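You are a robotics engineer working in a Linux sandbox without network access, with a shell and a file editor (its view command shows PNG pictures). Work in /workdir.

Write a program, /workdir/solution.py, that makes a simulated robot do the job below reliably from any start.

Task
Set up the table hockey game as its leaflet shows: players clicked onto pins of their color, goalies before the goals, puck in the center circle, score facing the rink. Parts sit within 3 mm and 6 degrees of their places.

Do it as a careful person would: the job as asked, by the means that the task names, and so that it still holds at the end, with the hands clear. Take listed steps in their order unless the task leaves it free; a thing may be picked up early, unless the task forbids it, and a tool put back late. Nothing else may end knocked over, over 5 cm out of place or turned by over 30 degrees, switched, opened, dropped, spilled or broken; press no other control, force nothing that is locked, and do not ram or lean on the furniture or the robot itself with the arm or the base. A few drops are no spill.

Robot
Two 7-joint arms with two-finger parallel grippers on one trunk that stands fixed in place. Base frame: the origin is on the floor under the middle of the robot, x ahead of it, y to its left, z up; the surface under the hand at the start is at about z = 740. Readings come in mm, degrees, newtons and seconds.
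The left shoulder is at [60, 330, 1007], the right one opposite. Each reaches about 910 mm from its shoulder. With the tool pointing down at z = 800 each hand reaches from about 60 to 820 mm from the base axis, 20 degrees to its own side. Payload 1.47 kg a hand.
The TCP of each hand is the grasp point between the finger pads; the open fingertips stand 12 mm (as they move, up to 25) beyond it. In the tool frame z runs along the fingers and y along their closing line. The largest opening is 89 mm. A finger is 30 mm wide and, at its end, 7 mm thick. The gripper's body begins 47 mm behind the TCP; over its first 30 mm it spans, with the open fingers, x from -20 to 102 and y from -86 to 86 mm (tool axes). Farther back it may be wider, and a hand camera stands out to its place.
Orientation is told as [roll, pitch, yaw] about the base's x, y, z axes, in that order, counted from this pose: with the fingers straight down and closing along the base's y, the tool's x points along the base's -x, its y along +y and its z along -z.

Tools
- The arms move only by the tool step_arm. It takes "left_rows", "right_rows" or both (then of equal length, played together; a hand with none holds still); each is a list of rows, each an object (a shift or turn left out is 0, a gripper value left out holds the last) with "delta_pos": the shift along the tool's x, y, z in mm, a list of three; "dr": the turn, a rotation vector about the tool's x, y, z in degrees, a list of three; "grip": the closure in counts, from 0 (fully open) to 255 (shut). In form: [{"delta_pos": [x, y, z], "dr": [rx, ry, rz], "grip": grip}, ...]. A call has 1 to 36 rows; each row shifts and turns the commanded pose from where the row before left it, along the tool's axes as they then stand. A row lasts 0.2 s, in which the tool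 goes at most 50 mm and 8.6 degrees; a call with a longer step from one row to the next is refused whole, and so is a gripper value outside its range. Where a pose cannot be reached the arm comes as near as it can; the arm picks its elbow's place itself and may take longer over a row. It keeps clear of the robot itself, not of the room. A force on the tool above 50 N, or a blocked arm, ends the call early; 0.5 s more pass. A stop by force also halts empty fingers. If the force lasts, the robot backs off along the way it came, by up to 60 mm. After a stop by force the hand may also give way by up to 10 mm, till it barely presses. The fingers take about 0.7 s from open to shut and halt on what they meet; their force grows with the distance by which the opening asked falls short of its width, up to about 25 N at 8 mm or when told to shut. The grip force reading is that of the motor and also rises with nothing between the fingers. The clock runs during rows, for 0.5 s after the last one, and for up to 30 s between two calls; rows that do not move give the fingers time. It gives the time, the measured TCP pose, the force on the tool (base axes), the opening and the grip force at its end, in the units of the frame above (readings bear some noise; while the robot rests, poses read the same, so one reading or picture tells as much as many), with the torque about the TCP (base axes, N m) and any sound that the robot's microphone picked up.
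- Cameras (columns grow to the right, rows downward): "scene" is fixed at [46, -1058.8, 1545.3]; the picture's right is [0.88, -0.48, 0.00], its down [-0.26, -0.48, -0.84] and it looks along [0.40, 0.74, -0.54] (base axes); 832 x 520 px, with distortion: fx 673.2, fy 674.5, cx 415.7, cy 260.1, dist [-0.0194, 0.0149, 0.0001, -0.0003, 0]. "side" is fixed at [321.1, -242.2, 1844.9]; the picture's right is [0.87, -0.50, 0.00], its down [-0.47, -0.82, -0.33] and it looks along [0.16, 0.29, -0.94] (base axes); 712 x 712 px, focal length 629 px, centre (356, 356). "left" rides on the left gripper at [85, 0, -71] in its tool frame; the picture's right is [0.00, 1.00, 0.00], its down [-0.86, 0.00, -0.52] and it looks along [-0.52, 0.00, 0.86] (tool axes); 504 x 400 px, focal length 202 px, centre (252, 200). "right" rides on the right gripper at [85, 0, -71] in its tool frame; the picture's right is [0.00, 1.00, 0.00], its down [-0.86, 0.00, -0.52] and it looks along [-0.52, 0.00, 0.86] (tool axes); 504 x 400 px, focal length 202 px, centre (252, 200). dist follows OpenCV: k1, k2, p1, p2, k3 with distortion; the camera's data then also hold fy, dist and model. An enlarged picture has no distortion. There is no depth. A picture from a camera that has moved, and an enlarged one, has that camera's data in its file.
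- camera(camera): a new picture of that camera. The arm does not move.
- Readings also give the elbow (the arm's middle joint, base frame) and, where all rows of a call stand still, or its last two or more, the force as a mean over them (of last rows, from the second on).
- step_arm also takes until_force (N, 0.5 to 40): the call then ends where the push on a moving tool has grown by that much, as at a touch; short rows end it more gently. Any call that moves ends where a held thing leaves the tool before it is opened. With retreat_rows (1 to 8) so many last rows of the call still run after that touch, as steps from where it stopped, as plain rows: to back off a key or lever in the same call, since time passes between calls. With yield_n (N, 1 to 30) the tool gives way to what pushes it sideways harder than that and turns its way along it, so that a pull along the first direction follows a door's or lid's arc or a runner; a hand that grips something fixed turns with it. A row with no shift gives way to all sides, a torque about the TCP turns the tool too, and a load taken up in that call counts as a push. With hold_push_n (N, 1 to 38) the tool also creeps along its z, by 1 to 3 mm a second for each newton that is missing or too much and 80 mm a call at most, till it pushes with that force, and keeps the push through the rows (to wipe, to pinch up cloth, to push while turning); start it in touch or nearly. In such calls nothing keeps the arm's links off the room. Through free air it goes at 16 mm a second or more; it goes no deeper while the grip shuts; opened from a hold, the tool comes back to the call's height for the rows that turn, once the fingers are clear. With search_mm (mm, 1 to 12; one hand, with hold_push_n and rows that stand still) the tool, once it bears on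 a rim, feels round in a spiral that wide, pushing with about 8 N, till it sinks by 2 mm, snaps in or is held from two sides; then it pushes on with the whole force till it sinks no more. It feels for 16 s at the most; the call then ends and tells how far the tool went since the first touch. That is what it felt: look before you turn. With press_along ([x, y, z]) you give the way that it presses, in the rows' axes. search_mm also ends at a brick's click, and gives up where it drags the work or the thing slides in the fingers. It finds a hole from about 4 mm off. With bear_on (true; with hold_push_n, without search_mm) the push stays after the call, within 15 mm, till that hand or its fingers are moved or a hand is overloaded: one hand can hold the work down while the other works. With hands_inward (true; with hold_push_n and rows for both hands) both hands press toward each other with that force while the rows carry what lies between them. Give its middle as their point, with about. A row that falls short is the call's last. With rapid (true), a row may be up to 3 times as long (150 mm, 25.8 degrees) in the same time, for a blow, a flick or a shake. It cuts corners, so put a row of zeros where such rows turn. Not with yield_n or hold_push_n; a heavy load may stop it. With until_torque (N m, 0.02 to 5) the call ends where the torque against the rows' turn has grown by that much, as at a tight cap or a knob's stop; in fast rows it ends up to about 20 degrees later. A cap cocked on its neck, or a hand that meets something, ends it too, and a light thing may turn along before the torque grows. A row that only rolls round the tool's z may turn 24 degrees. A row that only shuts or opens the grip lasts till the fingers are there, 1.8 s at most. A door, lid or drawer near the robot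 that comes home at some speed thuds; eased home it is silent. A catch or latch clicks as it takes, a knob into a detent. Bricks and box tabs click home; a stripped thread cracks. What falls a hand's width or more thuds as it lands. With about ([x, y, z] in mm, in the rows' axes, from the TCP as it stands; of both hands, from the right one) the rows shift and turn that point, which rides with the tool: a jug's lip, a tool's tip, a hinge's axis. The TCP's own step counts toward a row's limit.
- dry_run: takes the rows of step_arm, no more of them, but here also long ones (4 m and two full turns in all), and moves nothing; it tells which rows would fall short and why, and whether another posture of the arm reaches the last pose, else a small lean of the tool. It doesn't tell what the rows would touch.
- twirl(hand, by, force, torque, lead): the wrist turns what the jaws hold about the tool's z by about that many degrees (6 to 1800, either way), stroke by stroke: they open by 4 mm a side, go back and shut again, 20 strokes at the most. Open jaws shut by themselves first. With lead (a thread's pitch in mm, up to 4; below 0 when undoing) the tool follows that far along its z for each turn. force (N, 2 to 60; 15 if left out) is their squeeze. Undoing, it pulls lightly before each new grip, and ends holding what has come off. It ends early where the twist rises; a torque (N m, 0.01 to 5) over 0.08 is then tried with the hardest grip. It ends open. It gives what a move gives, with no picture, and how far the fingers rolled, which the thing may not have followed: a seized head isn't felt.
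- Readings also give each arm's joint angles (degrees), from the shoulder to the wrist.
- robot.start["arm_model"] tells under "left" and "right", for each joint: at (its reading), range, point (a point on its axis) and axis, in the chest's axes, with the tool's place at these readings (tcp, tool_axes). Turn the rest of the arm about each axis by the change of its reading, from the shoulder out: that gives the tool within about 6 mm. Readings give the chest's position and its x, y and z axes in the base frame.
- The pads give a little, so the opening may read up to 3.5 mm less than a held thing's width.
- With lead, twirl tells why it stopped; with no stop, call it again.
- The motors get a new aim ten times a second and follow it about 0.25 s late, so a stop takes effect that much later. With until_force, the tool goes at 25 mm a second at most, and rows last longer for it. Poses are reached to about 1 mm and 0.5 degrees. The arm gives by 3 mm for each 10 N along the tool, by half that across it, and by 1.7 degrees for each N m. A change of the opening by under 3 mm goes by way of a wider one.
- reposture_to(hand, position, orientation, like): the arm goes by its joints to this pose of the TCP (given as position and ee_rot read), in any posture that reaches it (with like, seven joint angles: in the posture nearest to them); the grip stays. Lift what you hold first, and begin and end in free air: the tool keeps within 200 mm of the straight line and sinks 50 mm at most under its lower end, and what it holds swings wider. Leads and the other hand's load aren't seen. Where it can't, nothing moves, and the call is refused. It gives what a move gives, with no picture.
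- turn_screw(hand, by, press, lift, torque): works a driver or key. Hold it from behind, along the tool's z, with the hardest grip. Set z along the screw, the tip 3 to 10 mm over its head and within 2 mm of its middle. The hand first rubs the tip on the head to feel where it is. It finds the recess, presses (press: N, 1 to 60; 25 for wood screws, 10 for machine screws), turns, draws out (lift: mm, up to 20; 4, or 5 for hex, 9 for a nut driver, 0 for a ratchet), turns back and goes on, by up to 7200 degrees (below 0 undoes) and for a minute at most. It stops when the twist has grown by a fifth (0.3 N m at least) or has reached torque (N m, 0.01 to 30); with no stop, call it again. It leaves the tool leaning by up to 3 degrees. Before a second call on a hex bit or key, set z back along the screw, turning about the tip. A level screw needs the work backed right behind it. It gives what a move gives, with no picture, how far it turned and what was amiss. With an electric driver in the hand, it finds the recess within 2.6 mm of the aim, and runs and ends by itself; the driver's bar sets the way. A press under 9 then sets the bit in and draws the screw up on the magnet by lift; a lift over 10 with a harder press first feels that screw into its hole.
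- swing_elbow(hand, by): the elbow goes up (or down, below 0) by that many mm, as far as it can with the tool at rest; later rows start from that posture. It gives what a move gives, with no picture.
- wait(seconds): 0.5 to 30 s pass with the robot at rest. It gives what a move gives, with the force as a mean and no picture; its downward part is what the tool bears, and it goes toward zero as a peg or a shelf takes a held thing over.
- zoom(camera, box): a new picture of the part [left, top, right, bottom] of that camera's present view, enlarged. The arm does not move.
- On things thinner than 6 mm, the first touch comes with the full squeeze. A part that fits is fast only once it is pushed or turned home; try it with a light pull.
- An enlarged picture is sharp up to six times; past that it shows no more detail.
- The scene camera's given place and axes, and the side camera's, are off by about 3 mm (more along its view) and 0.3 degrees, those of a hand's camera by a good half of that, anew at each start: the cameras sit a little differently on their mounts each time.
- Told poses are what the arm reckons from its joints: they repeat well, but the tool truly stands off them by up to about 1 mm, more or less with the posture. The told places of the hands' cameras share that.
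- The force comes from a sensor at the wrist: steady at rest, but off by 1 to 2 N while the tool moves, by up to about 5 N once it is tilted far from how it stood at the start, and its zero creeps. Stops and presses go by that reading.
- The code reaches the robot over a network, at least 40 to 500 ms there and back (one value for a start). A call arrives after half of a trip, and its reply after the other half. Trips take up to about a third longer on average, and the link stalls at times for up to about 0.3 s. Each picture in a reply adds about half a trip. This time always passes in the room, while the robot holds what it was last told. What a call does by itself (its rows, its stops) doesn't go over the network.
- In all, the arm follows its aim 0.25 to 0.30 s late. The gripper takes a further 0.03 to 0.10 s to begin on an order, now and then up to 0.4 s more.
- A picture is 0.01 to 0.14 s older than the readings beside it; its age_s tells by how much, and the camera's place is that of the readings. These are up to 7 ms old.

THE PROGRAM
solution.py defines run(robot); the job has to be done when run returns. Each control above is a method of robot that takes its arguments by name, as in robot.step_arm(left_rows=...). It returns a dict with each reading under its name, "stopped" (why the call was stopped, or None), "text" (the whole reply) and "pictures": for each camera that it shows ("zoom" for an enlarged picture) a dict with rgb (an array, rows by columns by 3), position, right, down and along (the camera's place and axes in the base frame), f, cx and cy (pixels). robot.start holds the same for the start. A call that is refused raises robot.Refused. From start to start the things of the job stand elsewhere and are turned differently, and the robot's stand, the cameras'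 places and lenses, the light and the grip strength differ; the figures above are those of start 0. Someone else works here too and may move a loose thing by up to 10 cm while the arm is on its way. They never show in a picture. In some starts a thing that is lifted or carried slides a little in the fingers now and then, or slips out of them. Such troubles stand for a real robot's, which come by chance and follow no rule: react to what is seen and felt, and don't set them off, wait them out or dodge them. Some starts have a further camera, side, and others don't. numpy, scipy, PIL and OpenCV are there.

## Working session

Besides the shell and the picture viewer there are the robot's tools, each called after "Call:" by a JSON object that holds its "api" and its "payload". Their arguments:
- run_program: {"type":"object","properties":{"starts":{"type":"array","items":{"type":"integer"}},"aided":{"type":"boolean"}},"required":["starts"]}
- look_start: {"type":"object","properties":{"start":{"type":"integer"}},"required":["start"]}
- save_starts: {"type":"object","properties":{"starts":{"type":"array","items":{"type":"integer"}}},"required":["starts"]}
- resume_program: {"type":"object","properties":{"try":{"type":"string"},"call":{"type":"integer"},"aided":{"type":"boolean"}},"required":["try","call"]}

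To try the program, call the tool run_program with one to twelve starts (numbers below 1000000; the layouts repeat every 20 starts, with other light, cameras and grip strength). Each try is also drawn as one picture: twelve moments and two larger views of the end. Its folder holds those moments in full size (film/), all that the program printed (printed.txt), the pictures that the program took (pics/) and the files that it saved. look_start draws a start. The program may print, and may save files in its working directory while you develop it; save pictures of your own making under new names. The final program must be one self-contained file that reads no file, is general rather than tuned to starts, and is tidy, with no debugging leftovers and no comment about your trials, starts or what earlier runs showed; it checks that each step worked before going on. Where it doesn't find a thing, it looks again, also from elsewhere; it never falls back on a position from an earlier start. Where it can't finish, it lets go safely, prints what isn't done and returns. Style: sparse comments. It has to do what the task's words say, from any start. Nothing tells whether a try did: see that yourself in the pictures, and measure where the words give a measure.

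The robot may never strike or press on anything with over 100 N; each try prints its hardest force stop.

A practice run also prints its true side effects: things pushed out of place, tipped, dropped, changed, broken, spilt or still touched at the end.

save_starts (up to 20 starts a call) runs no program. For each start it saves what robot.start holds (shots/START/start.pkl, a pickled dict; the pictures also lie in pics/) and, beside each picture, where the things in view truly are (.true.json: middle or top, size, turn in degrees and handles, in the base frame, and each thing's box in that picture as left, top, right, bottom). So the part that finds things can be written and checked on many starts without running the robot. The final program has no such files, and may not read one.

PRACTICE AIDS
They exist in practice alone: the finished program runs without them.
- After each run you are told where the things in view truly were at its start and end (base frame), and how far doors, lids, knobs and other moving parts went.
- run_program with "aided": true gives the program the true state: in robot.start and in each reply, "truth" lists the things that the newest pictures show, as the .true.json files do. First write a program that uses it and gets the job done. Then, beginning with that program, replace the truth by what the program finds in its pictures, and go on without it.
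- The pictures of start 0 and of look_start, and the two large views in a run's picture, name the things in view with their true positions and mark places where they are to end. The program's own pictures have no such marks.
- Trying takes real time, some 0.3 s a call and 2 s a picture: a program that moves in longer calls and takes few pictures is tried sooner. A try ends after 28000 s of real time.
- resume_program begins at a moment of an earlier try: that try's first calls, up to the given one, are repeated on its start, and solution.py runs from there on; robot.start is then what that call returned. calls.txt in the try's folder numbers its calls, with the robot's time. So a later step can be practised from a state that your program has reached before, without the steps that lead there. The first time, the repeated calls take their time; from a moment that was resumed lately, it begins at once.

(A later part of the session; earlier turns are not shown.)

```bash
cd /workdir; cat src/10_geom.py src/40_arm.py src/25_models.py
```

```text
"""Sets up the table hockey game in the order of its leaflet.

Parts are found in the hand cameras' pictures by fitting the outlines of small solid models.
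Lengths are in mm, angles in degrees, poses are 4x4 matrices in the base frame.
"""
import math
import re
from collections import namedtuple
from functools import cache, lru_cache, partial
from itertools import chain, islice, product

import cv2
import numpy as np
from scipy import ndimage
from scipy.optimize import linear_sum_assignment
from scipy.spatial import Delaunay, cKDTree
from scipy.spatial.transform import Rotation

TABLE = 740.0
X, Y, Z = np.eye(3)
inv = np.linalg.inv
norm = np.linalg.norm


# ---------------------------------------------------------------- geometry

def unit(v):
    return v / (norm(v, axis=-1, keepdims=True) + 1e-12)


def wrap(angle):
    return (angle + 180) % 360 - 180


def turn(vector):
    return Rotation.from_rotvec(vector, degrees=True).as_matrix()


def turn_of(R):
    return Rotation.from_matrix(R).as_rotvec(degrees=True)


def frame(position=(0, 0, 0), R=np.eye(3)):
    T = np.eye(4)
    T[:3, :3], T[:3, 3] = R, position
    return T


def upright(x, y, z, yaw=0.0):
    return frame((x, y, z), turn(Z * yaw))


def shifted(T, shift):
    return frame(T[:3, 3] + shift, T[:3, :3])


def nudged(T, step):
    """Shifts a pose by step[:3] and turns it about its own origin by step[3:]."""
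    return frame(T[:3, 3] + step[:3], turn(step[3:]) @ T[:3, :3])


def offset(A, B):
    return np.r_[A[:3, 3] - B[:3, 3], turn_of(A[:3, :3] @ B[:3, :3].T)]


def apply(T, points):
    return np.asarray(points, float) @ T[:3, :3].T + T[:3, 3]


def heading(v):
    return math.degrees(math.atan2(v[1], v[0]))


def lean(T):
    return math.degrees(math.acos(np.clip(T[2, 2], -1, 1)))


def grid(*axes):
    return np.stack(np.meshgrid(*axes, indexing='ij'), -1)


# ---------------------------------------------------------------- arms

DOWN = np.diag([-1.0, 1.0, -1.0])
SIDES = {'left': 1, 'right': -1}


def tool_pose(position, yaw, pitch=0.0):
    return frame(position, turn(Z * yaw) @ turn(Y * pitch) @ DOWN)


def swing_and_twist(T):
    axis = np.cross(Z, -T[:3, 2])
    swing = unit(axis) * math.degrees(math.atan2(norm(axis), -T[2, 2]))
    return swing, heading((turn(-swing) @ T[:3, :3] @ DOWN)[:, 0])


def cross(a, b):
    return np.array([a[1] * b[2] - a[2] * b[1], a[2] * b[0] - a[0] * b[2], a[0] * b[1] - a[1] * b[0]])


class Arm:
    def __init__(self, robot, side):
        self.robot, self.side, self.sign = robot, side, SIDES[side]
        self.shoulder = np.array([60, 330 * self.sign, 1007.0])
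        self.camera = Camera()
        self.read(robot.start)
        self.aim, self.clicked, self.failures = self.pose, False, []
        self.load = self.held = None  # the part in the hand, and its pose in the tool's frame
        self.home = tool_pose((210, 590 * self.sign, 1080), -120 * self.sign)

    def read(self, reply):
        def value(name):
            return reply[f'{self.side}_{name}']
        self.pose = frame(value('position'), Rotation.from_euler('xyz', value('ee_rot'), degrees=True).as_matrix() @ DOWN)
        self.joints, self.opening = np.array(value('joint angles')), value('grip_width')
        self.force = np.array(value('contact_force'))
        return reply

    def posture(self, T):
        """The joint angles with the elbow straight up, and the wrist's distance from the shoulder."""
        upper, fore = 297.67, 351.16
        z = T[:3, 2]
        flange = T[:3, 3] - self.shoulder - 246.8 * z
        out = flange * (1, 1, 0)
        out = unit(out - z * (out @ z))
        for _ in range(6):
            wrist = flange - 76 * out
            span, azimuth = math.hypot(*wrist), math.atan2(wrist[1], wrist[0])
            bend = math.acos(max(-1, min(1, (span ** 2 - upper ** 2 - fore ** 2) / (2 * upper * fore))))
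            j2 = (math.atan2(math.hypot(*wrist[:2]), wrist[2]) - 0.1773
                  - math.atan2(fore * math.sin(bend), upper + fore * math.cos(bend)))
            j4 = bend + 0.3998
            level = np.array([math.cos(azimuth), math.sin(azimuth), 0])
            forearm, across = level * math.sin(j2 + j4) + Z * math.cos(j2 + j4), cross(Z, level)
            hinge = unit(cross(forearm, z))
            hinge *= math.copysign(1, hinge @ across)
            out = unit(out + cross(z, hinge))
        j5 = math.atan2(cross(across, hinge) @ forearm, across @ hinge)
        j6 = math.atan2(cross(forearm, z) @ hinge, forearm @ z)
        j7 = math.atan2(cross(out, T[:3, 0]) @ z, out @ T[:3, 0])
        s = -self.sign
        return np.degrees([s * azimuth, j2, 0, j4, s * j5, j6, s * j7]), span

    def slack(self, T):
        """How far inside the arm's reach a pose lies; below 0 it is outside."""
        joints, span = self.posture(T)
        other = norm((apply(T, [(0, 0, 0), (0, 0, -250)]) - self.shoulder * (1, -1, 1))[:, :2], axis=1).min()
        return min(642 - span, span - 140, other - 270,
                   3 * min(65 - abs(joints[4]), joints[5] - 10, 165 - abs(joints[6])))

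    def at_height(self, T, z):
        """The pose at another height, drawn toward the shoulder as far as the reach demands."""
        T = shifted(T, Z * (z - T[2, 3]))
        while self.posture(T)[1] > 640 and norm((self.shoulder - T[:3, 3])[:2]) > 100:
            T = shifted(T, 4 * unit((self.shoulder - T[:3, 3]) * (1, 1, 0)))
        return T

    def bearing(self, T):
        return heading(T[:3, 3] - self.shoulder)

    def between(self, A, B, shares):
        """Poses on the straight way from A to B, turning the way round that the last joint allows."""
        (swing_a, twist_a), (swing_b, twist_b) = swing_and_twist(A), swing_and_twist(B)
        roll = self.bearing(B) - self.bearing(A) + self.sign * (self.posture(B)[0][6] - self.posture(A)[0][6])
        roll += wrap(twist_b - twist_a - roll)
        return [frame(A[:3, 3] + s * (B - A)[:3, 3], turn(swing_a + s * (swing_b - swing_a))
                      @ turn(Z * (twist_a + s * roll)) @ DOWN) for s in shares]

    def rows(self, poses, speed):
        rows, last = [], self.aim
        for pose in poses:
            probe = [last] + self.between(last, pose, np.arange(1, 9) / 8)
            need = 8 * max(max(norm(d[:3]) / speed, norm(d[3:]) / 42) for d in map(offset, probe, probe[1:]))
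            count = math.ceil(need * 5 * 1.3 + 0.01)
            t = np.arange(1, count + 1) / count
            for T in self.between(last, pose, 0.4 * t + 0.6 * t * t * (3 - 2 * t)):
                step = inv(last) @ T
                rows.append({'delta_pos': step[:3, 3].tolist(), 'dr': turn_of(step[:3, :3]).tolist()})
                last = T
        return rows

    def play(self, rows, **options):
        reply = self.read(self.robot.step_arm(**{f'{self.side}_rows': rows}, **options))
        for sound in re.findall(r'snap|click|pop', ' '.join(re.findall(r'heard:.*', reply['text']))):
            self.clicked = sound != 'pop'
        if reply['stopped'] or 'hold_push_n' in options or 'commanded pose' in reply['text']:
            self.aim = self.pose
        return not reply['stopped']

    def move(self, *poses, speed=240, opening=None, **options):
        """Goes through the poses; tells whether the last was reached."""
        for way in (poses, poses[-1:]):
            rows = self.rows(way, speed)
            if opening is not None:
                rows[0]['grip'] = self.counts(opening)
            if not all(self.play(rows[i:i + 36], **options) for i in range(0, len(rows), 36)):
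                return False
            miss = offset(self.pose, way[-1]) * ('until_force' not in options)
            self.aim = nudged(way[-1], miss * (0.5 if norm(miss) < 2 else 1))
            if norm(miss) < 3:
                return True
        return False

    def press(self, lowest, force, speed=18, aside=0):
        """Goes down, at most to that height, till the push has grown by the force; gives the height reached."""
        if self.move(shifted(self.aim, aside + Z * (lowest - self.aim[2, 3])), speed=speed, until_force=force):
            self.move(shifted(self.aim, Z * (self.pose - self.aim)[2, 3]), speed=40)
        return self.pose[2, 3]

    def note_slide(self, by):
        """The part has been felt to hang that much lower in the fingers."""
        self.held = inv(self.pose) @ shifted(self.pose @ self.held, -Z * by)

    @staticmethod
    def counts(opening):
        return int(np.interp(opening, [0, 8, 18.9, 36.7, 54.1, 72.1, 88.7], [255, 230, 200, 150, 100, 50, 0]))

    def grip(self, opening):
        self.play([{'grip': self.counts(opening)}])

    def drift(self):
        """How far the wrist's joints have wandered from where the plans expect them."""
        return abs(self.joints - self.posture(self.pose)[0])[[4, 6]].max()

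    def repose(self, T):
        angles = Rotation.from_matrix(T[:3, :3] @ DOWN).as_euler('xyz', degrees=True)
        self.read(self.robot.reposture_to(hand=self.side, position=T[:3, 3].tolist(), orientation=angles.tolist(),
                                          like=self.posture(T)[0].tolist()))
        self.aim = self.pose

    def zoom(self, corners):
        picture = self.robot.zoom(camera=self.side, box=[round(c) for c in corners])['pictures']['zoom']
        return View(picture, self.camera, self.pose, Model(hand_solids(self.opening), 50))

    def look(self, points, margin=0, most=3):
        """A picture enlarged about some points in the room, with a margin in mm."""
        size, local = np.array([504, 400]), apply(inv(self.pose @ LENS), points)
        depth = np.maximum(local[:, 2:], 20)
        low, high = [pick(size / 2 + 201.5 * (local[:, :2] + s * margin) / depth, 0) for s, pick in ((-1, np.min), (1, np.max))]
        half = size / 2 * np.clip(max((high - low) / size), 1 / most, 1)
        middle = np.clip((low + high) / 2, half, size - half)
        return self.zoom([*(middle - half), *(middle + half)])
FLOOR, BOARDS = 16.0, 40.0
PINS = [(126, 0), (92, 58), (92, -58), (43, 0), (-34, 74), (-34, -74)]  # orange; purple is mirrored
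TEAMS = {'purple': -1, 'orange': 1}
GOAL_LINE, SLOT, HOLE = 155, 201.4, (40, 116)


def rink_solids():
    solids = []
    for team, s in TEAMS.items():
        solids += box('wood', (-210, s * 107, 0), (210, s * 125, BOARDS))
        solids += box('wood', (s * 192, -125, 0), (s * 210, 125, BOARDS))
        solids += box('blue', (s * 64 - 0.65, -107, FLOOR), (s * 64 + 0.65, 107, FLOOR + 0.05))
        solids += box('red', (-0.75, s * 25, FLOOR), (0.75, s * 107, FLOOR + 0.05))
        solids += box('red', (s * GOAL_LINE - 0.3, -95, FLOOR), (s * GOAL_LINE + 0.3, 95, FLOOR + 0.05))
        solids += box('black', (s * SLOT - 2.1, -55.2, BOARDS), (s * SLOT + 2.1, 55.2, BOARDS + 0.05))
        solids += disc('black', s * HOLE[0], HOLE[1], BOARDS, BOARDS + 0.05, 5.2)
        for x, y in PINS:
            solids += disc(team, s * x, y, FLOOR, FLOOR + 0.05, 8.9) + disc('none', s * x, y, FLOOR, FLOOR + 8, 1.5)
        for t in (-1, 1):
            solids += disc('none', s * GOAL_LINE, t * 30, FLOOR, FLOOR + 8, 1.5)
            solids += rod('none', (s * 162, t * 115, 20), (s * 200, t * 77, 20), (19.9, 8), BOX)
    return solids + box('none', (-192, -107, 0), (192, 107, FLOOR)) + disc('blue', 0, 0, FLOOR, FLOOR + 0.05, 3.8)


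def figure_solids(team, goalie):
    trim = 'white' if team == 'orange' else 'green'
    solids = (disc(team, 0, 0, 0, 11.6, 10.6) + ball(team, (0, 0, 40.7), (8.7, 6.9, 9.9))
              + ball('wood', (0, -0.8, 54.9), 6.2) + ball(team, (0, 0.1, 58.6), (7.1, 7.1, 5))
              + ball('white', (0, -6.9, 53), 2.65) + disc(trim, 0, 0, 33.5, 33.8, (8.25, 6.5))
              + limb(team, [(8.45, 0.4, 45.6), (10.5, -2, 38.2), (3.1, -7.7, 33.2)], 3)
              + limb(team, [(-8.45, 0.4, 45.6), (-10.5, -2, 38.2), (-2.9, -7.8, 39.2)], 3)
              + rod('wood', (-3.8, -8.8, 41.2), (8.2, -14.6, 3.3), (0.85, 1.15), BOX)
              + rod('wood', (8.2, -14.6, 3.3), (16.3, -15.6, 2.8), (0.5, 1.3), BOX))
    for s, ankle in ((1, (5.9, 3.3, 12.5)), (-1, (-6.1, -2.8, 13))):
        solids += ball('wood', (s * 6.1, 0.2, 62.6), (2.25, 1.5, 2.5))
        if goalie:
            solids += ball('white', (s * 12.4, -5.8, 35.6), (4.2, 3.5, 5))
            solids += box('white', (s * 1.1, -6, 12.5), (s * 9.5, 4, 31))
        else:
            solids += limb('black', [(s * 4.35, 1.6, 31.3), (s * 4.85, -1.75, 23.9)], 3.7)
            solids += limb(trim, [(s * 4.85, -1.75, 23.9), ankle], 2.55)
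    return solids


def goal_solids():
    half = [(0, 30, 5), (0, 30, 31), (0, 28.65, 34.15), (0, 25.5, 35.5)]
    solids = limb('red', half + [(x, -y, z) for x, y, z in half[::-1]], 2.7) + box('red', (-29, -31.5, 0), (-26, 31.5, 3))
    for y in (-30, 30):
        solids += disc('red', 0, y, 0, 11, 4.7) + box('red', (-29, y - 1.5, 0), (0, y + 1.5, 3))
    for y in (-30, -10, 10, 30):
        solids += rod('none', (-3, y, 35), (-16, y, 31), 0.2) + rod('none', (-16, y, 31), (-28, y, 3), 0.2)
    return solids


def board_solids():
    return box('black', (-60, -11, 0), (60, 11, 46)) + sum(
        (rod('yellow', (x, -11, 17.6), (x, -11.1, 17.6), (8.9, 12.1)) for x in (-29, 29)), [])


def screen_solids():
    return box('blue', (-55, -3, 60), (55, 3, 66)) + box('steel', (-54, -2, 0), (54, 2, 60))


def post_solids():
    return disc('steel', 0, 0, 0, 99.7, 5) + disc('white', 0, 0, 99.7, 100, 5)


def finger_tip(opening):
    """How far the fingertips stand beyond the TCP."""
    return math.sqrt(55 ** 2 - (opening / 2 - 8.9) ** 2) - 30


def hand_solids(opening):
    y, tip = opening / 2, finger_tip(opening)
    solids = (box('none', (-22, -53, -50), (22, 53, -90)) + box('none', (-38, -53, -90), (38, 53, -150))
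              + box('none', (-57, -30, -85), (0, 30, -125)) + box('none', (-52, -52, -150), (52, 52, -300))
              + box('none', (75, -13, -72), (111, 13, -103)) + box('none', (30, -13, -95), (90, 13, -130)))
    for s in (-1, 1):
        solids += box('none', (-15.5, s * y, tip), (15.5, s * (y + 7), tip - 50))
        solids += box('none', (-11, s * y, tip - 10), (11, s * (y + 14), tip - 50))
        solids += rod('none', (0, s * (y + 12), tip - 44), (0, s * (0.7 * y + 45), tip - 77), (17, 9), BOX)
        solids += box('none', (-12, s * 40, tip - 72), (12, s * (0.7 * y + 53), tip - 95))
    return solids
```

```bash
cd /workdir; cat src/20_solids.py src/30_view.py
```

```text
# ---------------------------------------------------------------- solid models

BALL, ROD, BOX = range(3)


def ball(paint, centre, radii):
    return [(BALL, paint, np.array(centre, float), np.diag(np.ones(3) * radii))]


def box(paint, low, high):
    low, high = np.array(low, float), np.array(high, float)
    return [(BOX, paint, (low + high) / 2, np.diag(abs(high - low) / 2))]


def rod(paint, a, b, radii, shape=ROD):
    a, b = np.array(a, float), np.array(b, float)
    along = unit(b - a)
    u = unit(np.cross(Y if abs(along[1]) < 0.9 else Z, along))
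    ru, rv = np.ones(2) * radii
    return [(shape, paint, (a + b) / 2, np.c_[u * ru, np.cross(along, u) * rv, (b - a) / 2])]


def disc(paint, x, y, low, high, radius):
    return rod(paint, (x, y, low), (x, y, high), radius)


def limb(paint, joints, radius):
    return sum([ball(paint, p, radius) for p in joints]
               + [rod(paint, a, b, radius) for a, b in zip(joints, joints[1:])], [])


def moved(solids, T):
    return [(shape, paint, apply(T, centre), T[:3, :3] @ axes) for shape, paint, centre, axes in solids]


class Model:
    """A body made of stretched unit balls, rods and boxes, each with its paint."""

    def __init__(self, solids, step=1.5):
        self.shape, self.paint, self.centre, self.axes = map(np.array, zip(*solids))
        self.to_unit = inv(self.axes)
        seeds = []
        for i, (shape, size) in enumerate(zip(self.shape, norm(self.axes, axis=1))):
            def spread(length):
                n = int(np.clip(length / step, 2, 48))
                return (np.arange(n) + 0.5) / n * 2 - 1
            ring = np.pi * spread(2 * np.pi * size[0])
            if shape == BALL:
                seeds += [(i, 1, math.cos(a), math.sin(a), 0, 0, 0, 0) for a in ring]
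            elif shape == ROD:
                for end in (-1, 1) if size[2] > 0.2 else (1,):
                    seeds += [(i, 0, math.cos(a), math.sin(a), end, -math.sin(a), math.cos(a), 0) for a in ring]
                    seeds += [(i, 2, end, 0, h, 0, 0, 1) for h in spread(2 * size[2]) if size[2] > 0.2]
            else:
                for k, a, b in product(range(3), (-1, 1), (-1, 1)):
                    seeds += [(i, 0, *np.roll((h, a, b), k), *np.roll(X, k)) for h in spread(2 * size[k])
                              if size[k] > 0.6]
        seeds = np.array(seeds)
        self.owner, self.sort = seeds[:, :2].T.astype(int)
        self.seed, self.tangent = seeds[:, 2:5], seeds[:, 5:]

    def cast(self, eye, rays):
        """Distance to the first solid along each ray, and its index (-1 for none)."""
        depth = np.full((len(self.shape), len(rays)), np.inf, np.float32)
        origins = np.einsum('kij,kj->ki', self.to_unit, eye - self.centre)[..., None]
        with np.errstate(all='ignore'):
            for shape in set(self.shape):
                k = self.shape == shape
                o, d = origins[k], self.to_unit[k] @ rays.T
                n = (3, 2, 0)[shape]
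                near, far = 0.0, np.inf
                if n:
                    a, b = (d[:, :n] ** 2).sum(1), (d[:, :n] * o[:, :n]).sum(1)
                    root = np.sqrt(b * b - a * ((o[:, :n] ** 2).sum(1) - 1))
                    near, far = (-b - root) / a, (-b + root) / a
                for j in range(n, 3):
                    mid, half = -o[:, j] / d[:, j], 1 / abs(d[:, j])
                    near, far = np.maximum(near, mid - half), np.minimum(far, mid + half)
                depth[k] = np.where((near < far) & (near > 0), near, np.inf)
        first = depth.min(0)
        return first, np.where(np.isfinite(first), depth.argmin(0), -1)

    def outline(self, eye):
        """Points where one paint ends as seen from the eye: point, outward normal, paint, paint beyond."""
        i, point, tangent = self.owner, self.seed.copy(), self.tangent.copy()
        e = np.einsum('kij,kj->ki', self.to_unit, eye - self.centre)[i]
        k = self.sort == 1
        far = np.maximum(norm(e[k], axis=1, keepdims=True), 1.001)
        u = unit(np.cross(e[k], (0.31, 0.95, 0.04)))
        v = np.cross(unit(e[k]), u)
        c, s = point[k, :1], point[k, 1:2]
        point[k] = e[k] / far ** 2 + np.sqrt(1 - far ** -2) * (c * u + s * v)
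        tangent[k] = c * v - s * u
        k = self.sort == 2
        a = np.arctan2(e[k, 1], e[k, 0]) + point[k, 0] * np.arccos(1 / np.maximum(norm(e[k, :2], axis=1), 1))
        point[k, 0], point[k, 1] = np.cos(a), np.sin(a)
        point = self.centre[i] + np.einsum('nij,nj->ni', self.axes[i], point)
        normal = unit(np.cross(np.einsum('nij,nj->ni', self.axes[i], tangent), point - eye))
        depth, hit = self.cast(eye, unit(np.r_[point - 0.25 * normal, point + 0.25 * normal] - eye))
        depth, hit = depth.reshape(2, -1), hit.reshape(2, -1)
        flip = hit[0] != i
        own, other = np.where(flip, hit[::-1], hit)
        paint = np.r_[self.paint, ['']]
        keep = (own == i) & (paint[other] != paint[i]) & \
               (np.where(flip, depth[0], depth[1]) > norm(point - eye, axis=1) - 1.5)
        normal[flip] *= -1
        return point[keep], normal[keep], paint[i[keep]]

    def cloud(self, step):
        """Points on the surface, about a step apart."""
        clouds = []
        for shape, centre, axes in zip(self.shape, self.centre, self.axes):
            u = grid(*[np.linspace(-1, 1, 2 + int(2 * s / step)) for s in norm(axes, axis=0)]).reshape(-1, 3)
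            u = u[abs(u).max(1) == 1]
            n = (3, 2, 1)[shape]
            u[:, :n] /= np.maximum(norm(u[:, :n], axis=1, keepdims=True), 1)
            clouds.append(centre + u @ axes.T)
        return np.concatenate(clouds)

    def lowest(self, pose):
        return (apply(pose, self.centre)[:, 2] - abs(pose[2, :3] @ self.axes).sum(1)).min()

    def distance(self, points):
        """How far each point is from the boxes round the solids; below 0 inside."""
        size = norm(self.axes, axis=1)[..., None]
        out = (abs(self.to_unit @ (points.T - self.centre[..., None])) - 1) * size
        return (norm(np.maximum(out, 0), axis=1) + np.minimum(out.max(1), 0)).min(0)


# ---------------------------------------------------------------- pictures

# hue, its tolerance, and the saturation range, in the plane of log(R/G) and log(B/G)
PAINTS = {'orange': (-50, 20, 0.8, 9), 'wood': (-57, 18, 0.3, 0.95), 'purple': (50, 26, 0.33, 9),
          'red': (-3, 18, 0.5, 9), 'blue': (128, 26, 0.3, 9), 'green': (-103, 16, 0.55, 9),
          'yellow': (-88, 14, 0.45, 9)}
LENS = frame((85, 0, -71.35), np.c_[(0, 1, 0), (-0.8558, 0, -0.5173), (-0.5173, 0, 0.8558)])


def ramp(value, low, high):
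    return np.clip((value - low) / (high - low), 0, 1)


def sample(image, uv):
    """Bilinear values of an image at any array of pixel places."""
    flat = np.zeros((-(-uv[..., 0].size // 512) * 512 or 512, 2), np.float32)
    flat[:uv[..., 0].size] = uv.reshape(-1, 2)
    out = cv2.remap(image, flat.reshape(-1, 512, 2), None, cv2.INTER_LINEAR, borderMode=cv2.BORDER_REPLICATE)
    return out.reshape(len(flat), -1)[:uv[..., 0].size].reshape(uv.shape[:-1] + image.shape[2:])


class Camera:
    """What has been learnt about a hand camera: the error of its mount, and its colour cast."""

    def __init__(self):
        self.mount = np.zeros(6)
        self.tint = np.zeros(2)


class View:
    def __init__(self, picture, camera, tool, hand):
        self.rgb = picture['rgb']
        self.told = frame(picture['position'], np.c_[picture['right'], picture['down'], picture['along']])
        self.f, self.middle = picture['f'], np.array([picture['cx'], picture['cy']]) - 0.5
        self.camera, self.tool, self.hand = camera, tool, hand
        self.clear = None
        self.align()

    def align(self):
        self.pose = self.told @ nudged(np.eye(4), self.camera.mount)
        self.eye = self.pose[:3, 3]

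    def project(self, points):
        local = (points - self.eye) @ self.pose[:3, :3]
        return self.middle + self.f * local[..., :2] / np.maximum(local[..., 2:], 1e-3)

    def rays(self, uv):
        return unit(np.concatenate([(uv - self.middle) / self.f, np.ones_like(uv[..., :1])], -1) @ self.pose[:3, :3].T)

    def inside(self, uv, border=2):
        return ((uv > border) & (uv < np.array(self.rgb.shape[1::-1]) - 1 - border)).all(-1)

    def sees(self, points):
        """Whether points lie in the picture and clear of the hand."""
        uv = self.project(points)
        if self.clear is None:
            rays = self.rays(grid(np.arange(4, 504, 8.0), np.arange(4, 400, 8.0)).reshape(-1, 2))
            hit = self.hand.cast(apply(inv(self.tool), self.eye), rays @ self.tool[:3, :3])[1]
            self.clear = cv2.erode(np.float32(hit < 0).reshape(63, 50).T, None)
        return self.inside(uv) & (sample(self.clear, (uv - 4) / 8) > 0.5)

    def unhidden(self, points, others):
        """Whether points lie in the picture with neither the hand nor the other bodies before them."""
        keep = self.inside(self.project(points))
        for body, pose in [*others, (self.hand, self.tool)]:
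            eye, local = apply(inv(pose), self.eye), apply(inv(pose), points[keep])
            keep[keep] = body.cast(eye, unit(local - eye))[0] > norm(local - eye, axis=1) - 1
        return keep

    def chroma(self):
        r, g, b = np.log(cv2.GaussianBlur(np.float32(self.rgb), (0, 0), 0.8) + 3).transpose(2, 0, 1)
        return r - g - np.float32(self.camera.tint[0]), b - g - np.float32(self.camera.tint[1])

    @lru_cache(45)
    def map(self, paint):
        """An image that is higher by about 1 on that paint than beside it."""
        if paint not in PAINTS:
            grey = np.float32((np.minimum if paint == 'white' else np.maximum).reduce(cv2.split(self.rgb)))
            return np.log2(cv2.GaussianBlur(grey, (0, 0), 0.6) + 4) * (-2.6 if paint == 'black' else 2.6)
        hue, spread, low, high = PAINTS[paint]
        strength, angle = cv2.cartToPolar(*self.chroma(), angleInDegrees=True)
        found = np.exp(-0.5 * np.square(np.square(wrap(angle - hue) / spread)))
        return found * ramp(strength, 0.65 * low, 1.2 * low) * ramp(-strength, -1.2 * high, -0.85 * high)

    def contrast(self, paints, inner, outer):
        """How well each pair of pixel places shows its paint ending between them (-1 to 1)."""
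        result = np.zeros(inner.shape[:-1], np.float32)
        for paint in set(paints):
            k = paints == paint
            step = sample(self.map(paint), inner[k]) - sample(self.map(paint), outer[k])
            result[k] = np.clip(abs(step) if paint == 'steel' else step, -1, 1)
        return result

    def outline(self, model, pose, others=()):
        """The model's visible outline: points in its own frame, pixel places, normals, pixels per mm, paints."""
        point, normal, paint = model.outline(apply(inv(pose), self.eye))
        world = apply(pose, point)
        uv = self.project(world)
        keep = paint != 'none'
        keep[keep] = self.unhidden(world[keep], others)
        across = self.project(apply(pose, point[keep] + normal[keep])) - uv[keep]
        # the picture is not square to off-axis rays, so the normal is taken from the projected tangent
        along = self.project(world[keep] + np.cross(normal[keep] @ pose[:3, :3].T, unit(world[keep] - self.eye))) - uv[keep]
        normal = unit(along[:, ::-1] * (1, -1))
        scale = (normal * across).sum(1, keepdims=True)
        return point[keep], uv[keep], normal * np.sign(scale), abs(scale[:, 0]), paint[keep]

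    def edges(self, model, pose, reach, others=()):
        """Seeks the true edge within reach mm of each outline point."""
        point, uv, normal, scale, paint = self.outline(model, pose, others)
        if not len(point):
            return None
        span = np.maximum(reach * scale, 2.0)[:, None]
        steps = np.linspace(-1, 1, 25) * span

        def at(shift):
            return uv[:, None] + (steps + shift)[..., None] * normal[:, None]
        side = np.clip(0.45 * scale, 1.2, 3.0)[:, None]
        slope = norm(np.subtract(*sample(np.float32(self.rgb), np.array([at(0.8), at(-0.8)]))), axis=-1)
        fits = np.maximum(self.contrast(paint, at(-side), at(side)), 0) * self.inside(at(0))
        merit = fits * slope * np.exp(-0.9 * (steps / span) ** 2)
        rows, best = np.arange(len(point)), merit.argmax(1)
        near = np.clip(best[:, None] + (-1, 0, 1), 0, 24)
        bump = (fits * slope)[rows[:, None], near] ** 2 + 1e-9
        found = (steps[rows[:, None], near] * bump).sum(1) / bump.sum(1)
        weight = fits[rows, best] * ramp(slope[rows, best], 1.5, 6) * (best > 0) * (best < 24)
        return point, uv + found[:, None] * normal, normal / scale[:, None], weight


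def solve(misses, weights, start, prior, tolerance):
    """Robust least squares about zero with prior deviations; misses(x) is in mm."""
    x = start.copy()
    for _ in range(3):
        r = misses(x)
        J = np.stack([(misses(x + 0.01 * e) - r) / 0.01 for e in np.eye(len(x))], 1)
        w = weights / (1 + (r / tolerance) ** 2) ** 2
        x -= np.linalg.solve(J.T @ (J * w[:, None]) + np.diag(prior ** -2.0), J.T @ (w * r) + x / prior ** 2)
    return x


def fit(model, pose, views, prior, reaches=(3, 1.5, 0.8), others=(), pivot=None):
    """Fits a pose to the edges in the views. The prior's six deviations are in the pivot's frame.

    Returns the pose and the share of the outline that was found in place.
    """
    pivot = frame(pose[:3, 3]) if pivot is None else pivot
    rest, prior = inv(pivot) @ pose, np.array(prior, float) + 1e-3
    x = np.zeros(6)

    def placed(x):
        return pivot @ nudged(np.eye(4), x) @ rest

    def misses(x):
        T = placed(x)
        return np.concatenate([((v.project(apply(T, p)) - uv) * n).sum(1) for v, (p, uv, n, _) in seen])
    for reach in reaches:
        seen = [(v, e) for v in views if (e := v.edges(model, placed(x), reach, others))]
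        if not seen:
            return pose, 0.0
        weights = np.concatenate([e[3] for _, e in seen])
        x = solve(misses, weights * 600 * len(seen) / max(len(weights), 60), x, prior, 0.6 * reach)
    return placed(x), float(np.mean(weights * (abs(misses(x)) < max(0.7, 0.6 * reaches[-1]))))


def match(model, poses, views, radius=0, step=1, others=()):
    """The best of some poses, each tried at level shifts up to radius. Returns its score and the pose."""
    ticks = np.arange(-radius, radius + 0.01, step)
    shifts = grid(ticks, ticks, [0.0]).reshape(-1, 3)
    best = -1.0, poses[0]
    for pose in poses:
        total, count = np.zeros(len(shifts)), 0
        for view in views:
            point, _, normal, scale, paint = view.outline(model, pose, others)
            if len(point):
                uv = view.project(apply(pose, point)[:, None] + shifts)
                out = (normal * np.maximum(max(0.7 * step, 1) * scale, 1.2)[:, None])[:, None]
                total += view.contrast(paint, uv - out, uv + out).sum(0)
                count += len(point)
        score = total / max(count, 0.06 * len(model.owner))
        if score.max() > best[0]:
            best = float(score.max()), shifted(pose, shifts[score.argmax()])
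    return best


def agreement(model, pose, views, others=()):
    """How well the views show the outline (up to 1), and the sum of the evidence for it."""
    sums = np.zeros((2, 2))
    for view in views:
        _, uv, normal, scale, paint = view.outline(model, pose, others)
        out = normal * np.maximum(scale, 1.2)[:, None]
        weights = np.sqrt(balance(normal)) * [paint == paint, paint == model.paint[0]]
        sums += [weights @ view.contrast(paint, uv - out, uv + out), weights.sum(1)]
    whole, main = sums[0] / np.maximum(sums[1], (6, 2))
    return min(whole, 1.5 * main), sums[0, 0] - 0.25 * sums[1, 0]


def balance(normals):
    """Weights that let the short sides of an outline count like the long ones."""
    return 1 / ((normals[:, :2] @ normals[:, :2].T > 0.8).sum(1) + 1)


def edge_plan(views, cells, paint, top, bottom):
    """For each cell of a level grid and each of twelve headings: how well the views show a wall of
    that paint facing that way, and whether they look there. From behind its top shows, else its foot."""
    def facing(x, y):
        return np.cos(headings) * np.float32(x) + np.sin(headings) * np.float32(y)
    headings = np.radians(np.arange(0, 360, 30, np.float32))[:, None, None]
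    total, weight = sums = np.zeros((2, 12) + cells.shape[:2], np.float32)
    for view in views:
        rough = view.inside(view.project(cells[::8, ::8] + Z * bottom), -40)
        if not rough.any():
            continue
        part = tuple(slice(max(8 * k.min() - 8, 0), 8 * k.max() + 8) for k in np.nonzero(rough))
        behind = facing(*(cells[part] - view.eye).transpose(2, 0, 1)[:2]) > 0
        for height, side in ((top, behind), (bottom, ~behind)):
            spots = cells[part] + Z * height
            fall = facing(*np.gradient(-2 * sample(view.map(paint), view.project(spots))))
            trust = side * np.float32(view.sees(spots) * unit(spots - view.eye)[..., 2] ** 4)
            total[:, part[0], part[1]] += trust * fall.clip(-1, 1, out=fall)
            weight[:, part[0], part[1]] += trust
    sums /= weight + 0.03
    return sums


def seek(model, rest, views, centre, radius, turns, cell):
    """Sweeps a model's outline over a square of the table; rest is its pose at x = y = yaw = 0.

    Returns the poses of the local peaks, best first.
    """
    point, normal, paint = model.outline(apply(inv(rest), Z * 9000))
    normal = normal @ rest[:3, :3].T
    shares = np.cumsum(balance(normal) * (paint != 'none'))
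    probes = np.searchsorted(shares, (np.arange(72) + 0.5) / 72 * shares[-1])
    point, normal, paint = apply(rest, point[probes]), normal[probes], paint[probes]
    below = apply(inv(rest), Z * -9000)
    depth, hit = model.cast(below, unit(apply(inv(rest), point - 0.3 * normal) - below))
    foot = np.where((hit >= 0) & (model.paint[hit] == paint), depth - 9000, point[:, 2])
    rise = max(4 * cell, np.ptp(point[:, 2]) / 12)
    walls = list(zip(paint, *(rest[2, 3] + np.round((z - rest[2, 3]) / rise) * rise for z in (point[:, 2], foot))))
    size = norm(point[:, :2], axis=1).max()
    pad, half = int(size / cell) + 2, int(radius / cell)
    ticks = np.arange(-half - pad, half + pad + 1) * cell
    cells = grid(centre[0] + ticks, centre[1] + ticks, [0.0])[:, :, 0]
    yaws = np.linspace(0, turns, 1 + int(math.radians(turns) * size / cell / 2), endpoint=False)
    span = 2 * half + 1
    sums = np.zeros((len(yaws), 2, span, span), np.float32)
    for wall in sorted(set(walls)):
        plan = edge_plan(views, cells, *wall)
        for total, yaw in zip(sums, yaws):
            for k in (k for k in range(len(walls)) if walls[k] == wall):
                i, j = np.round(turn(Z * yaw) @ point[k] / cell)[:2].astype(int) + pad
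                total += plan[:, round((heading(normal[k]) + yaw) / 30) % 12, i:i + span, j:j + span]
    for total, weight in sums:
        total /= 0.8 * weight + 0.2 * len(walls)
    best = sums[:, 0].max(0)
    peaks = np.argwhere((best == ndimage.maximum_filter(best, int(24 / cell) | 1)) & (best > 0.05))
    return [upright(*cells[i + pad, j + pad], yaws[sums[:, 0, i, j].argmax()]) @ rest
            for i, j in sorted(peaks, key=lambda p: -best[tuple(p)])]
```

```bash
cd /workdir; cat dev/hook.py dev/drop.py dev/g2.py dev/p3.py dev/build.py dev/sum.py; ls dev/scenes | tail -20
```

```text
import pickle,time,traceback,sys
np.set_printoptions(precision=1,suppress=True,linewidth=200)
def show(T): return f'{T[:3,3].round(1)} yaw {heading(T[:3,0]):.1f} lean {lean(T):.1f}'
LOG={'views':[],'fits':[],'truth':[],'scenes':[]}
TR=open('trace.txt','w'); NCALL=[0]; NOW=[0]; JOB=[None]
def tr(*a): print(f'{NCALL[0]:4d} {NOW[0]:6.1f}',*a,file=TR,flush=True)
def caller(k=2): return sys._getframe(k).f_code.co_name
class Spy:
    def __init__(s,r): s.r=r; s.start=r.start; s.Refused=r.Refused
    def __getattr__(s,n):
        f=getattr(s.r,n)
        def g(**k):
            r=f(**k); NCALL[0]+=1; NOW[0]=r.get('t',NOW[0])
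            odd=[l for l in r['text'].split('\n') if not re.match(r'(t:|left_|right_|chest|(left|right) joints allow|stops so far)',l) and l.strip()]
            if n!='zoom' and (odd or n!='step_arm'):
                a=JOB[0].arms[0].side
                tr('   ',n,{x:y for x,y in k.items() if 'rows' not in x and x not in('like','position','orientation','press_along')},r.get(a+'_position'),r.get(a+'_contact_force'),r.get(a+'_grip_width'),' / '.join(odd).replace('the force on the tool changed by as much as was asked; the commanded pose now lies on the row\'s line, as far along as the tool','FORCE')[:260])
            A=JOB[0] and JOB[0].arms[0]
            if A and A.load and n=='step_arm' and abs(r[A.side+'_grip_width']-A.opening)>1.5 and not any('grip' in w for w in k[A.side+'_rows']): tr('  OPENING',A.opening,r[A.side+'_grip_width'],r[A.side+'_position'])
            if r.get('truth'): LOG['truth'].append((NCALL[0],len(LOG['views']),r['truth']))
            return r
        return g
_zoom=Arm.zoom
def zoom(self,corners):
    v=_zoom(self,corners); v.n=len(LOG['views'])
    LOG['views'].append(dict(png=cv2.imencode('.png',v.rgb.astype('u1'))[1],position=v.told[:3,3],right=v.told[:3,0],down=v.told[:3,1],along=v.told[:3,2],f=v.f,cx=v.middle[0]+.5,cy=v.middle[1]+.5,tool=v.tool,side=self.side,w=self.opening,call=NCALL[0],by=[f.name for f in traceback.extract_stack()[-5:-1]]))
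    LOG[self.side]=self.camera.__dict__
    return v
Arm.zoom=zoom
def name_of(model): return next((k.name for k in (RINK,*PARTS) if k.model is model),'?')
_fit=fit
def fit(model,pose,views,prior,reaches=(3,1.5,.8),others=(),pivot=None):
    r=_fit(model,pose,views,prior,reaches,others,pivot); c=caller()
    if c!='recognise':
        P=frame(pose[:3,3]) if pivot is None else pivot; d=offset(inv(P)@r[0]@inv(pose)@P,np.eye(4))
        tr('  fit',c,name_of(model),'v',views[0].n,d,f'{r[1]:.2f}'); LOG['fits'].append((c,name_of(model),views[0].n,pose,r[0],r[1]))
    return r
_rec=recognise
def recognise(kinds,guess,views,others=(),turns=None):
    r=_rec(kinds,guess,views,others,turns); c=caller()
    if c!='find':
        tr('  rec',c,r[1] and r[1].kind.name,'v',views[0].n,r[1] and offset(r[1].pose,guess)[[0,1,5]],f'{r[0]:.2f}')
        if r[1]: LOG['fits'].append((c,r[1].kind.name,views[0].n,guess,r[1].pose,r[0]))
    return r
_nm=next_move
def next_move(*a):
    t0=time.process_time(); m=_nm(*a)
    if m.arm:
        G=m.grip.entry; tr('MOVE',m.thing.kind.name,m.arm.side,f'cost {m.cost:.1f} from',show(m.thing.pose),'to',show(m.target),'depth',m.place.depth,'grip',G[:3,3],f'spin {heading(G[:3,1])-90:.0f} tilt {180-lean(G):.0f} w {m.grip.width:.1f}',m.openings,f'{time.process_time()-t0:.0f}s')
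    else: tr('NO MOVE')
    return m
def spy(cls,n,after):
    f=getattr(cls,n)
    def g(self,*a,**k):
        t0=time.process_time(); r=f(self,*a,**k); after(self,r,time.process_time()-t0,*a); return r
    setattr(cls,n,g)
def _found(s,r,dt,*a):
    LOG['scenes'].append((NCALL[0],[(t.kind.name,t.pose) for t in s.things])); LOG['rink']=s.rink.pose
    tr('FOUND',len(s.things),'lacking',[k.name for k in s.lacking(*STOCK)],f'{dt:.0f}s')
spy(Scene,'find',_found)
spy(Arm,'grip',lambda s,r,dt,o:o==0 and tr('  width',s.opening,'J',s.joints.round().astype(int),f'drift {s.drift():.0f}'))
spy(Job,'seat',lambda s,r,dt,arm,place,tool:tr('  seat',r,offset(arm.pose,tool)[:3],arm.opening))
spy(Job,'slot_in',lambda s,r,dt,arm,place,tool:tr('  seat',r,offset(arm.pose,tool)[:3],arm.opening))
spy(Job,'level',lambda s,r,dt,arm,*a:tr('  level',r,inv(arm.held)[:3,3]))
_fr=Job.follow_rink
def follow_rink(s,v):
    o=s.scene.rink.pose; _fr(s,v)
    if s.scene.rink.pose is not o: tr('SETBACK RINK MOVED',offset(s.scene.rink.pose,o))
Job.follow_rink=follow_rink
_sb=Setback.__init__
def _init(s,why,*a): _sb(s,why,*a); tr('SETBACK',why,a)
Setback.__init__=_init
_ji=Job.__init__
def _jinit(s,r): JOB[0]=s; _ji(s,r)
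Job.__init__=_jinit
_run=run
def run(robot):
    try: _run(Spy(robot))
    except SystemExit as e: print('EXIT',e)
    finally:
        pickle.dump(LOG,open('out.pkl','wb')); tr('END',f'cpu {time.process_time():.0f}s')
_finish=Job.finish
def finish(self):
    S=self.scene
    if abs(S.rink.pose[0,3]-470)<20: return _finish(self)
    g=np.random.default_rng(int(S.rink.pose[:2,3].sum()))
    figs=S.all(*FIGURES); g.shuffle(figs)
    for thing in figs[:9]+S.all(GOAL,PUCK)+S.all(SCREEN)[:1]+S.all(POST)[:1]+S.all(BOARD):
        if thing not in S.things: continue
        move=min(map(Planner(S,self.arms,2,thing).direct,[p for st in self.steps for p in st if p.kind is thing.kind]),key=cost_of)
        if not move.arm: continue
        try:
            self.confirm(move); arm,grip=move.arm,move.grip
            tool=thing.pose@grip.entry
            arm.move(shifted(tool,45*unit(Z-tool[2,1]*tool[:3,1])),speed=120,opening=move.openings[0])
            if not arm.move(tool,speed=25,until_force=4):
                self.rise(arm,70); continue
            arm.grip(0); h=g.choice([15,25,35,45])
            self.rise(arm,h,60); arm.grip(arm.opening+14); self.rise(arm,115-h,opening=89)
            v=arm.look(thing.cloud(),70)
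            T=[t for t in LOG['truth'][-1][2] if thing.kind.name.split()[-1] in t['name'].split()[-1]]
            t=min(T,key=lambda t:norm(np.array(t['centre'])-thing.middle())) if T else None
            tr('DROP',thing.kind.name,h,'v',v.n,t and ((np.array(t['centre'])-thing.middle()).round(),t['tilt'],t['yaw']))
        except Setback as e: tr('SB',e); self.rise(move.arm,100)
    for arm in list(self.arms): self.survey(arm)
Job.finish=finish
"""fallen parts in the final surveys of the drop tests"""
__name__='x'; exec(open('/workdir/dev/p3.py').read())
ims=[]
for r in sys.argv[1:]:
    o=load(r); V=[v for v in views(o)[-36:]]; S=scene_of(r); t0=time.process_time()
    _st=S.strays
    def st(kind,*a):
        f=sorted(_st(kind,*a),key=lambda f:-f[0]); print('  ',kind.name,[(f'{s:.2f}',FALLEN.index(t.kind) if t.kind in FALLEN else 'up',t.pose[:3,3].round().astype(int).tolist()) for s,t in f[:7] if t]); return f
    S.strays=st; old=list(S.things)
    S.refresh(V,S.rink.pose[:3,3],560); print(r,'lacking',[k.name for k in S.lacking(*STOCK)],f'{time.process_time()-t0:.0f}s')
    pickle.dump([(FALLEN.index(t.kind) if t.kind in FALLEN else t.kind.name,t.pose) for t in S.things],open(f'/workdir/dev/scenes/{r}_fallen.pkl','wb'))
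    for t in S.things:
        if t not in old:
            print('    new',t.kind.name,show(t.pose)); v=t.best_views(V)[0]; im=draw(v,[(t.kind.model,t.pose)],2,rot=False,gain=1.2); c=(v.project(t.middle())*2).astype(int)
            im=np.pad(im,((150,150),(150,150),(0,0)))[c[1]:c[1]+300,c[0]:c[0]+300]; ims.append(im)
sheet(ims,5,f'/workdir/my/t{sys.argv[1][-2:]}.png')
"""offline planner over logged scenes: p3.py noise run..."""
exec(open('/workdir/dev/lib.py').read())
K={k.name:k for k in (RINK,LEAFLET,WALL,GLASS,POST_HOLDER,SCREEN_HOLDER,GOAL,PUCK,SCREEN,POST,BOARD,*FIGURES)}
class Rb:
    start=pickle.load(open('/workdir/shots/0/start.pkl','rb'))
def scene_of(r,seed=0):
    f=f'/workdir/dev/scenes/{r}.pkl'
    if not os.path.exists(f): os.makedirs('/workdir/dev/scenes',exist_ok=True); pickle.dump(load(r)['scenes'][0][1],open(f,'wb'))
    L=[(K[k],p) for k,p in pickle.load(open(f,'rb'))]; g=np.random.default_rng(seed)
    S=Scene(L[0][1]); S.things+=[Thing(k,nudged(p,g.normal(size=6)*(.8,.8,0,0,0,1.5)*(seed>0))) for k,p in L[1:]]
    S.ground+=[t.middle() for t in S.things if t.kind not in (*DOUBT,WALL)]
    return S
def plan(r,seed,stop=False):
    S=scene_of(r,seed); arms=[Arm(Rb,s) for s in SIDES]; t0=time.time(); out=[]; n=0
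    for step in leaflet_steps(S.rink.pose):
        for _ in range(10+3*len(step)):
            places=[p for p in step if all(t.place is not p for t in S.things)]; things=[t for t in S.all(*{p.kind for p in places}) if not t.place]
            if not things: break
            m=next_move(S,arms,things,places); n+=1
            if not m.arm:
                out.append('FAIL '+str([(t.kind.name,t.pose[:2,3].round().tolist(),round(heading(t.pose[:2,0]))) for t in things]))
                if stop: return S,arms,things,places
                break
            if arms[0] is not m.arm: arms.reverse()
            if m.cost>4.5 or not m.place.final or m.thing.place: out.append(f"{m.thing.kind.name.split()[-1][:6]}{m.arm.side[0]}{m.cost:.0f}{'*'*(not m.place.final)}{'H'*(not m.grip.firm)}{'R'*bool(m.thing.place)}")
            m.thing.pose=m.target; m.thing.place=m.place if m.place.final else None
    print(int(r.split('start')[1])%20,seed,S.rink.pose[:2,3].round(),len(S.things),n,f'{time.time()-t0:.0f}s',' '.join(out),flush=True)
if __name__=='__main__':
    for r in sys.argv[2:]:
        for seed in map(int,sys.argv[1].split(',')): plan(r,seed)
import glob,sys
src=''.join(open(f).read() for f in sorted(glob.glob('/workdir/src/[0-9]*.py')))
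for f in sys.argv[1:]: src+='\n\n'+open(f).read()
open('/workdir/solution.py','w').write(src.rstrip()+'\n')
compile(src,'s','exec'); print(src.count('\n'),'lines')
import re,sys
for r in sys.argv[1:]:
    print('==',r); line=''
    for l in open(f'/workdir/runs/{r}/trace.txt'):
        n=l[:4].strip(); t=l[12:].strip(); f=lambda s:re.sub(r'\s+',' ',re.sub(r'\[ +','[',s))
        if t.startswith('MOVE'):
            m=re.match(r'MOVE (.*) (left|right) cost (\S+).*depth (\S+).*spin (\S+) tilt (\S+)',t); print(line); line=f"{n} {m[1].replace('purple ','p').replace('orange ','o')[:6]} {m[2][0]} c{m[3]} t{m[6]}{'*'*(m[4]=="0")}"
        elif t.startswith('rec confirm'): line+=' see'+f(t[t.index('['):]) if '[' in t else ' seeNone'
        elif t.startswith('width'): line+=' w'+t.split()[1]+' d'+t.split()[-1]
        elif t.startswith('fit measure_load'): line+=' H'+f(t[t.index('['):])
        elif t.startswith('fit measure_rink'): v=t[t.index('[')+1:].split(); line+=f' R({v[0]},{v[1]})'
        elif t.startswith('fit verify'): v=t[t.index('[')+1:].replace(']',' ').split(); line+=f' V({v[0]},{v[1]},{v[5]}) {v[6]}'
        elif 'search_mm' in t: m=re.search(r'touch: (\[.*?\])',t); line+=' SEARCH'+(m[1] if m else '')
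        elif "'until_force': 18" in t: line+=' PRESS'
        elif t.startswith('seat'): line+=' ok' if 'True' in t else ' NOSEAT'+f(t[10:])
        elif t.startswith(("OPENING","SETBACK",'NO MOVE','FOUND','END')): line+=' '+t[:60]
        elif t.startswith(('step_arm','reposture')) and 'FORCE' not in t and int(n)>5: line+=' !'+(t[t.rindex(']')+6:][:90] if t[0]=='s' else 'repose')
    print(line)
022_start32.pkl
022_start37.pkl
022_start38.pkl
022_start39.pkl
022_start48.pkl
022_start54.pkl
022_start56.pkl
024_start41.pkl
024_start49.pkl
024_start53.pkl
024_start55.pkl
025_start42.pkl
025_start42_fallen.pkl
025_start43.pkl
025_start43_fallen.pkl
025_start46.pkl
025_start46_fallen.pkl
025_start52.pkl
025_start52_fallen.pkl
025_start55.pkl
```

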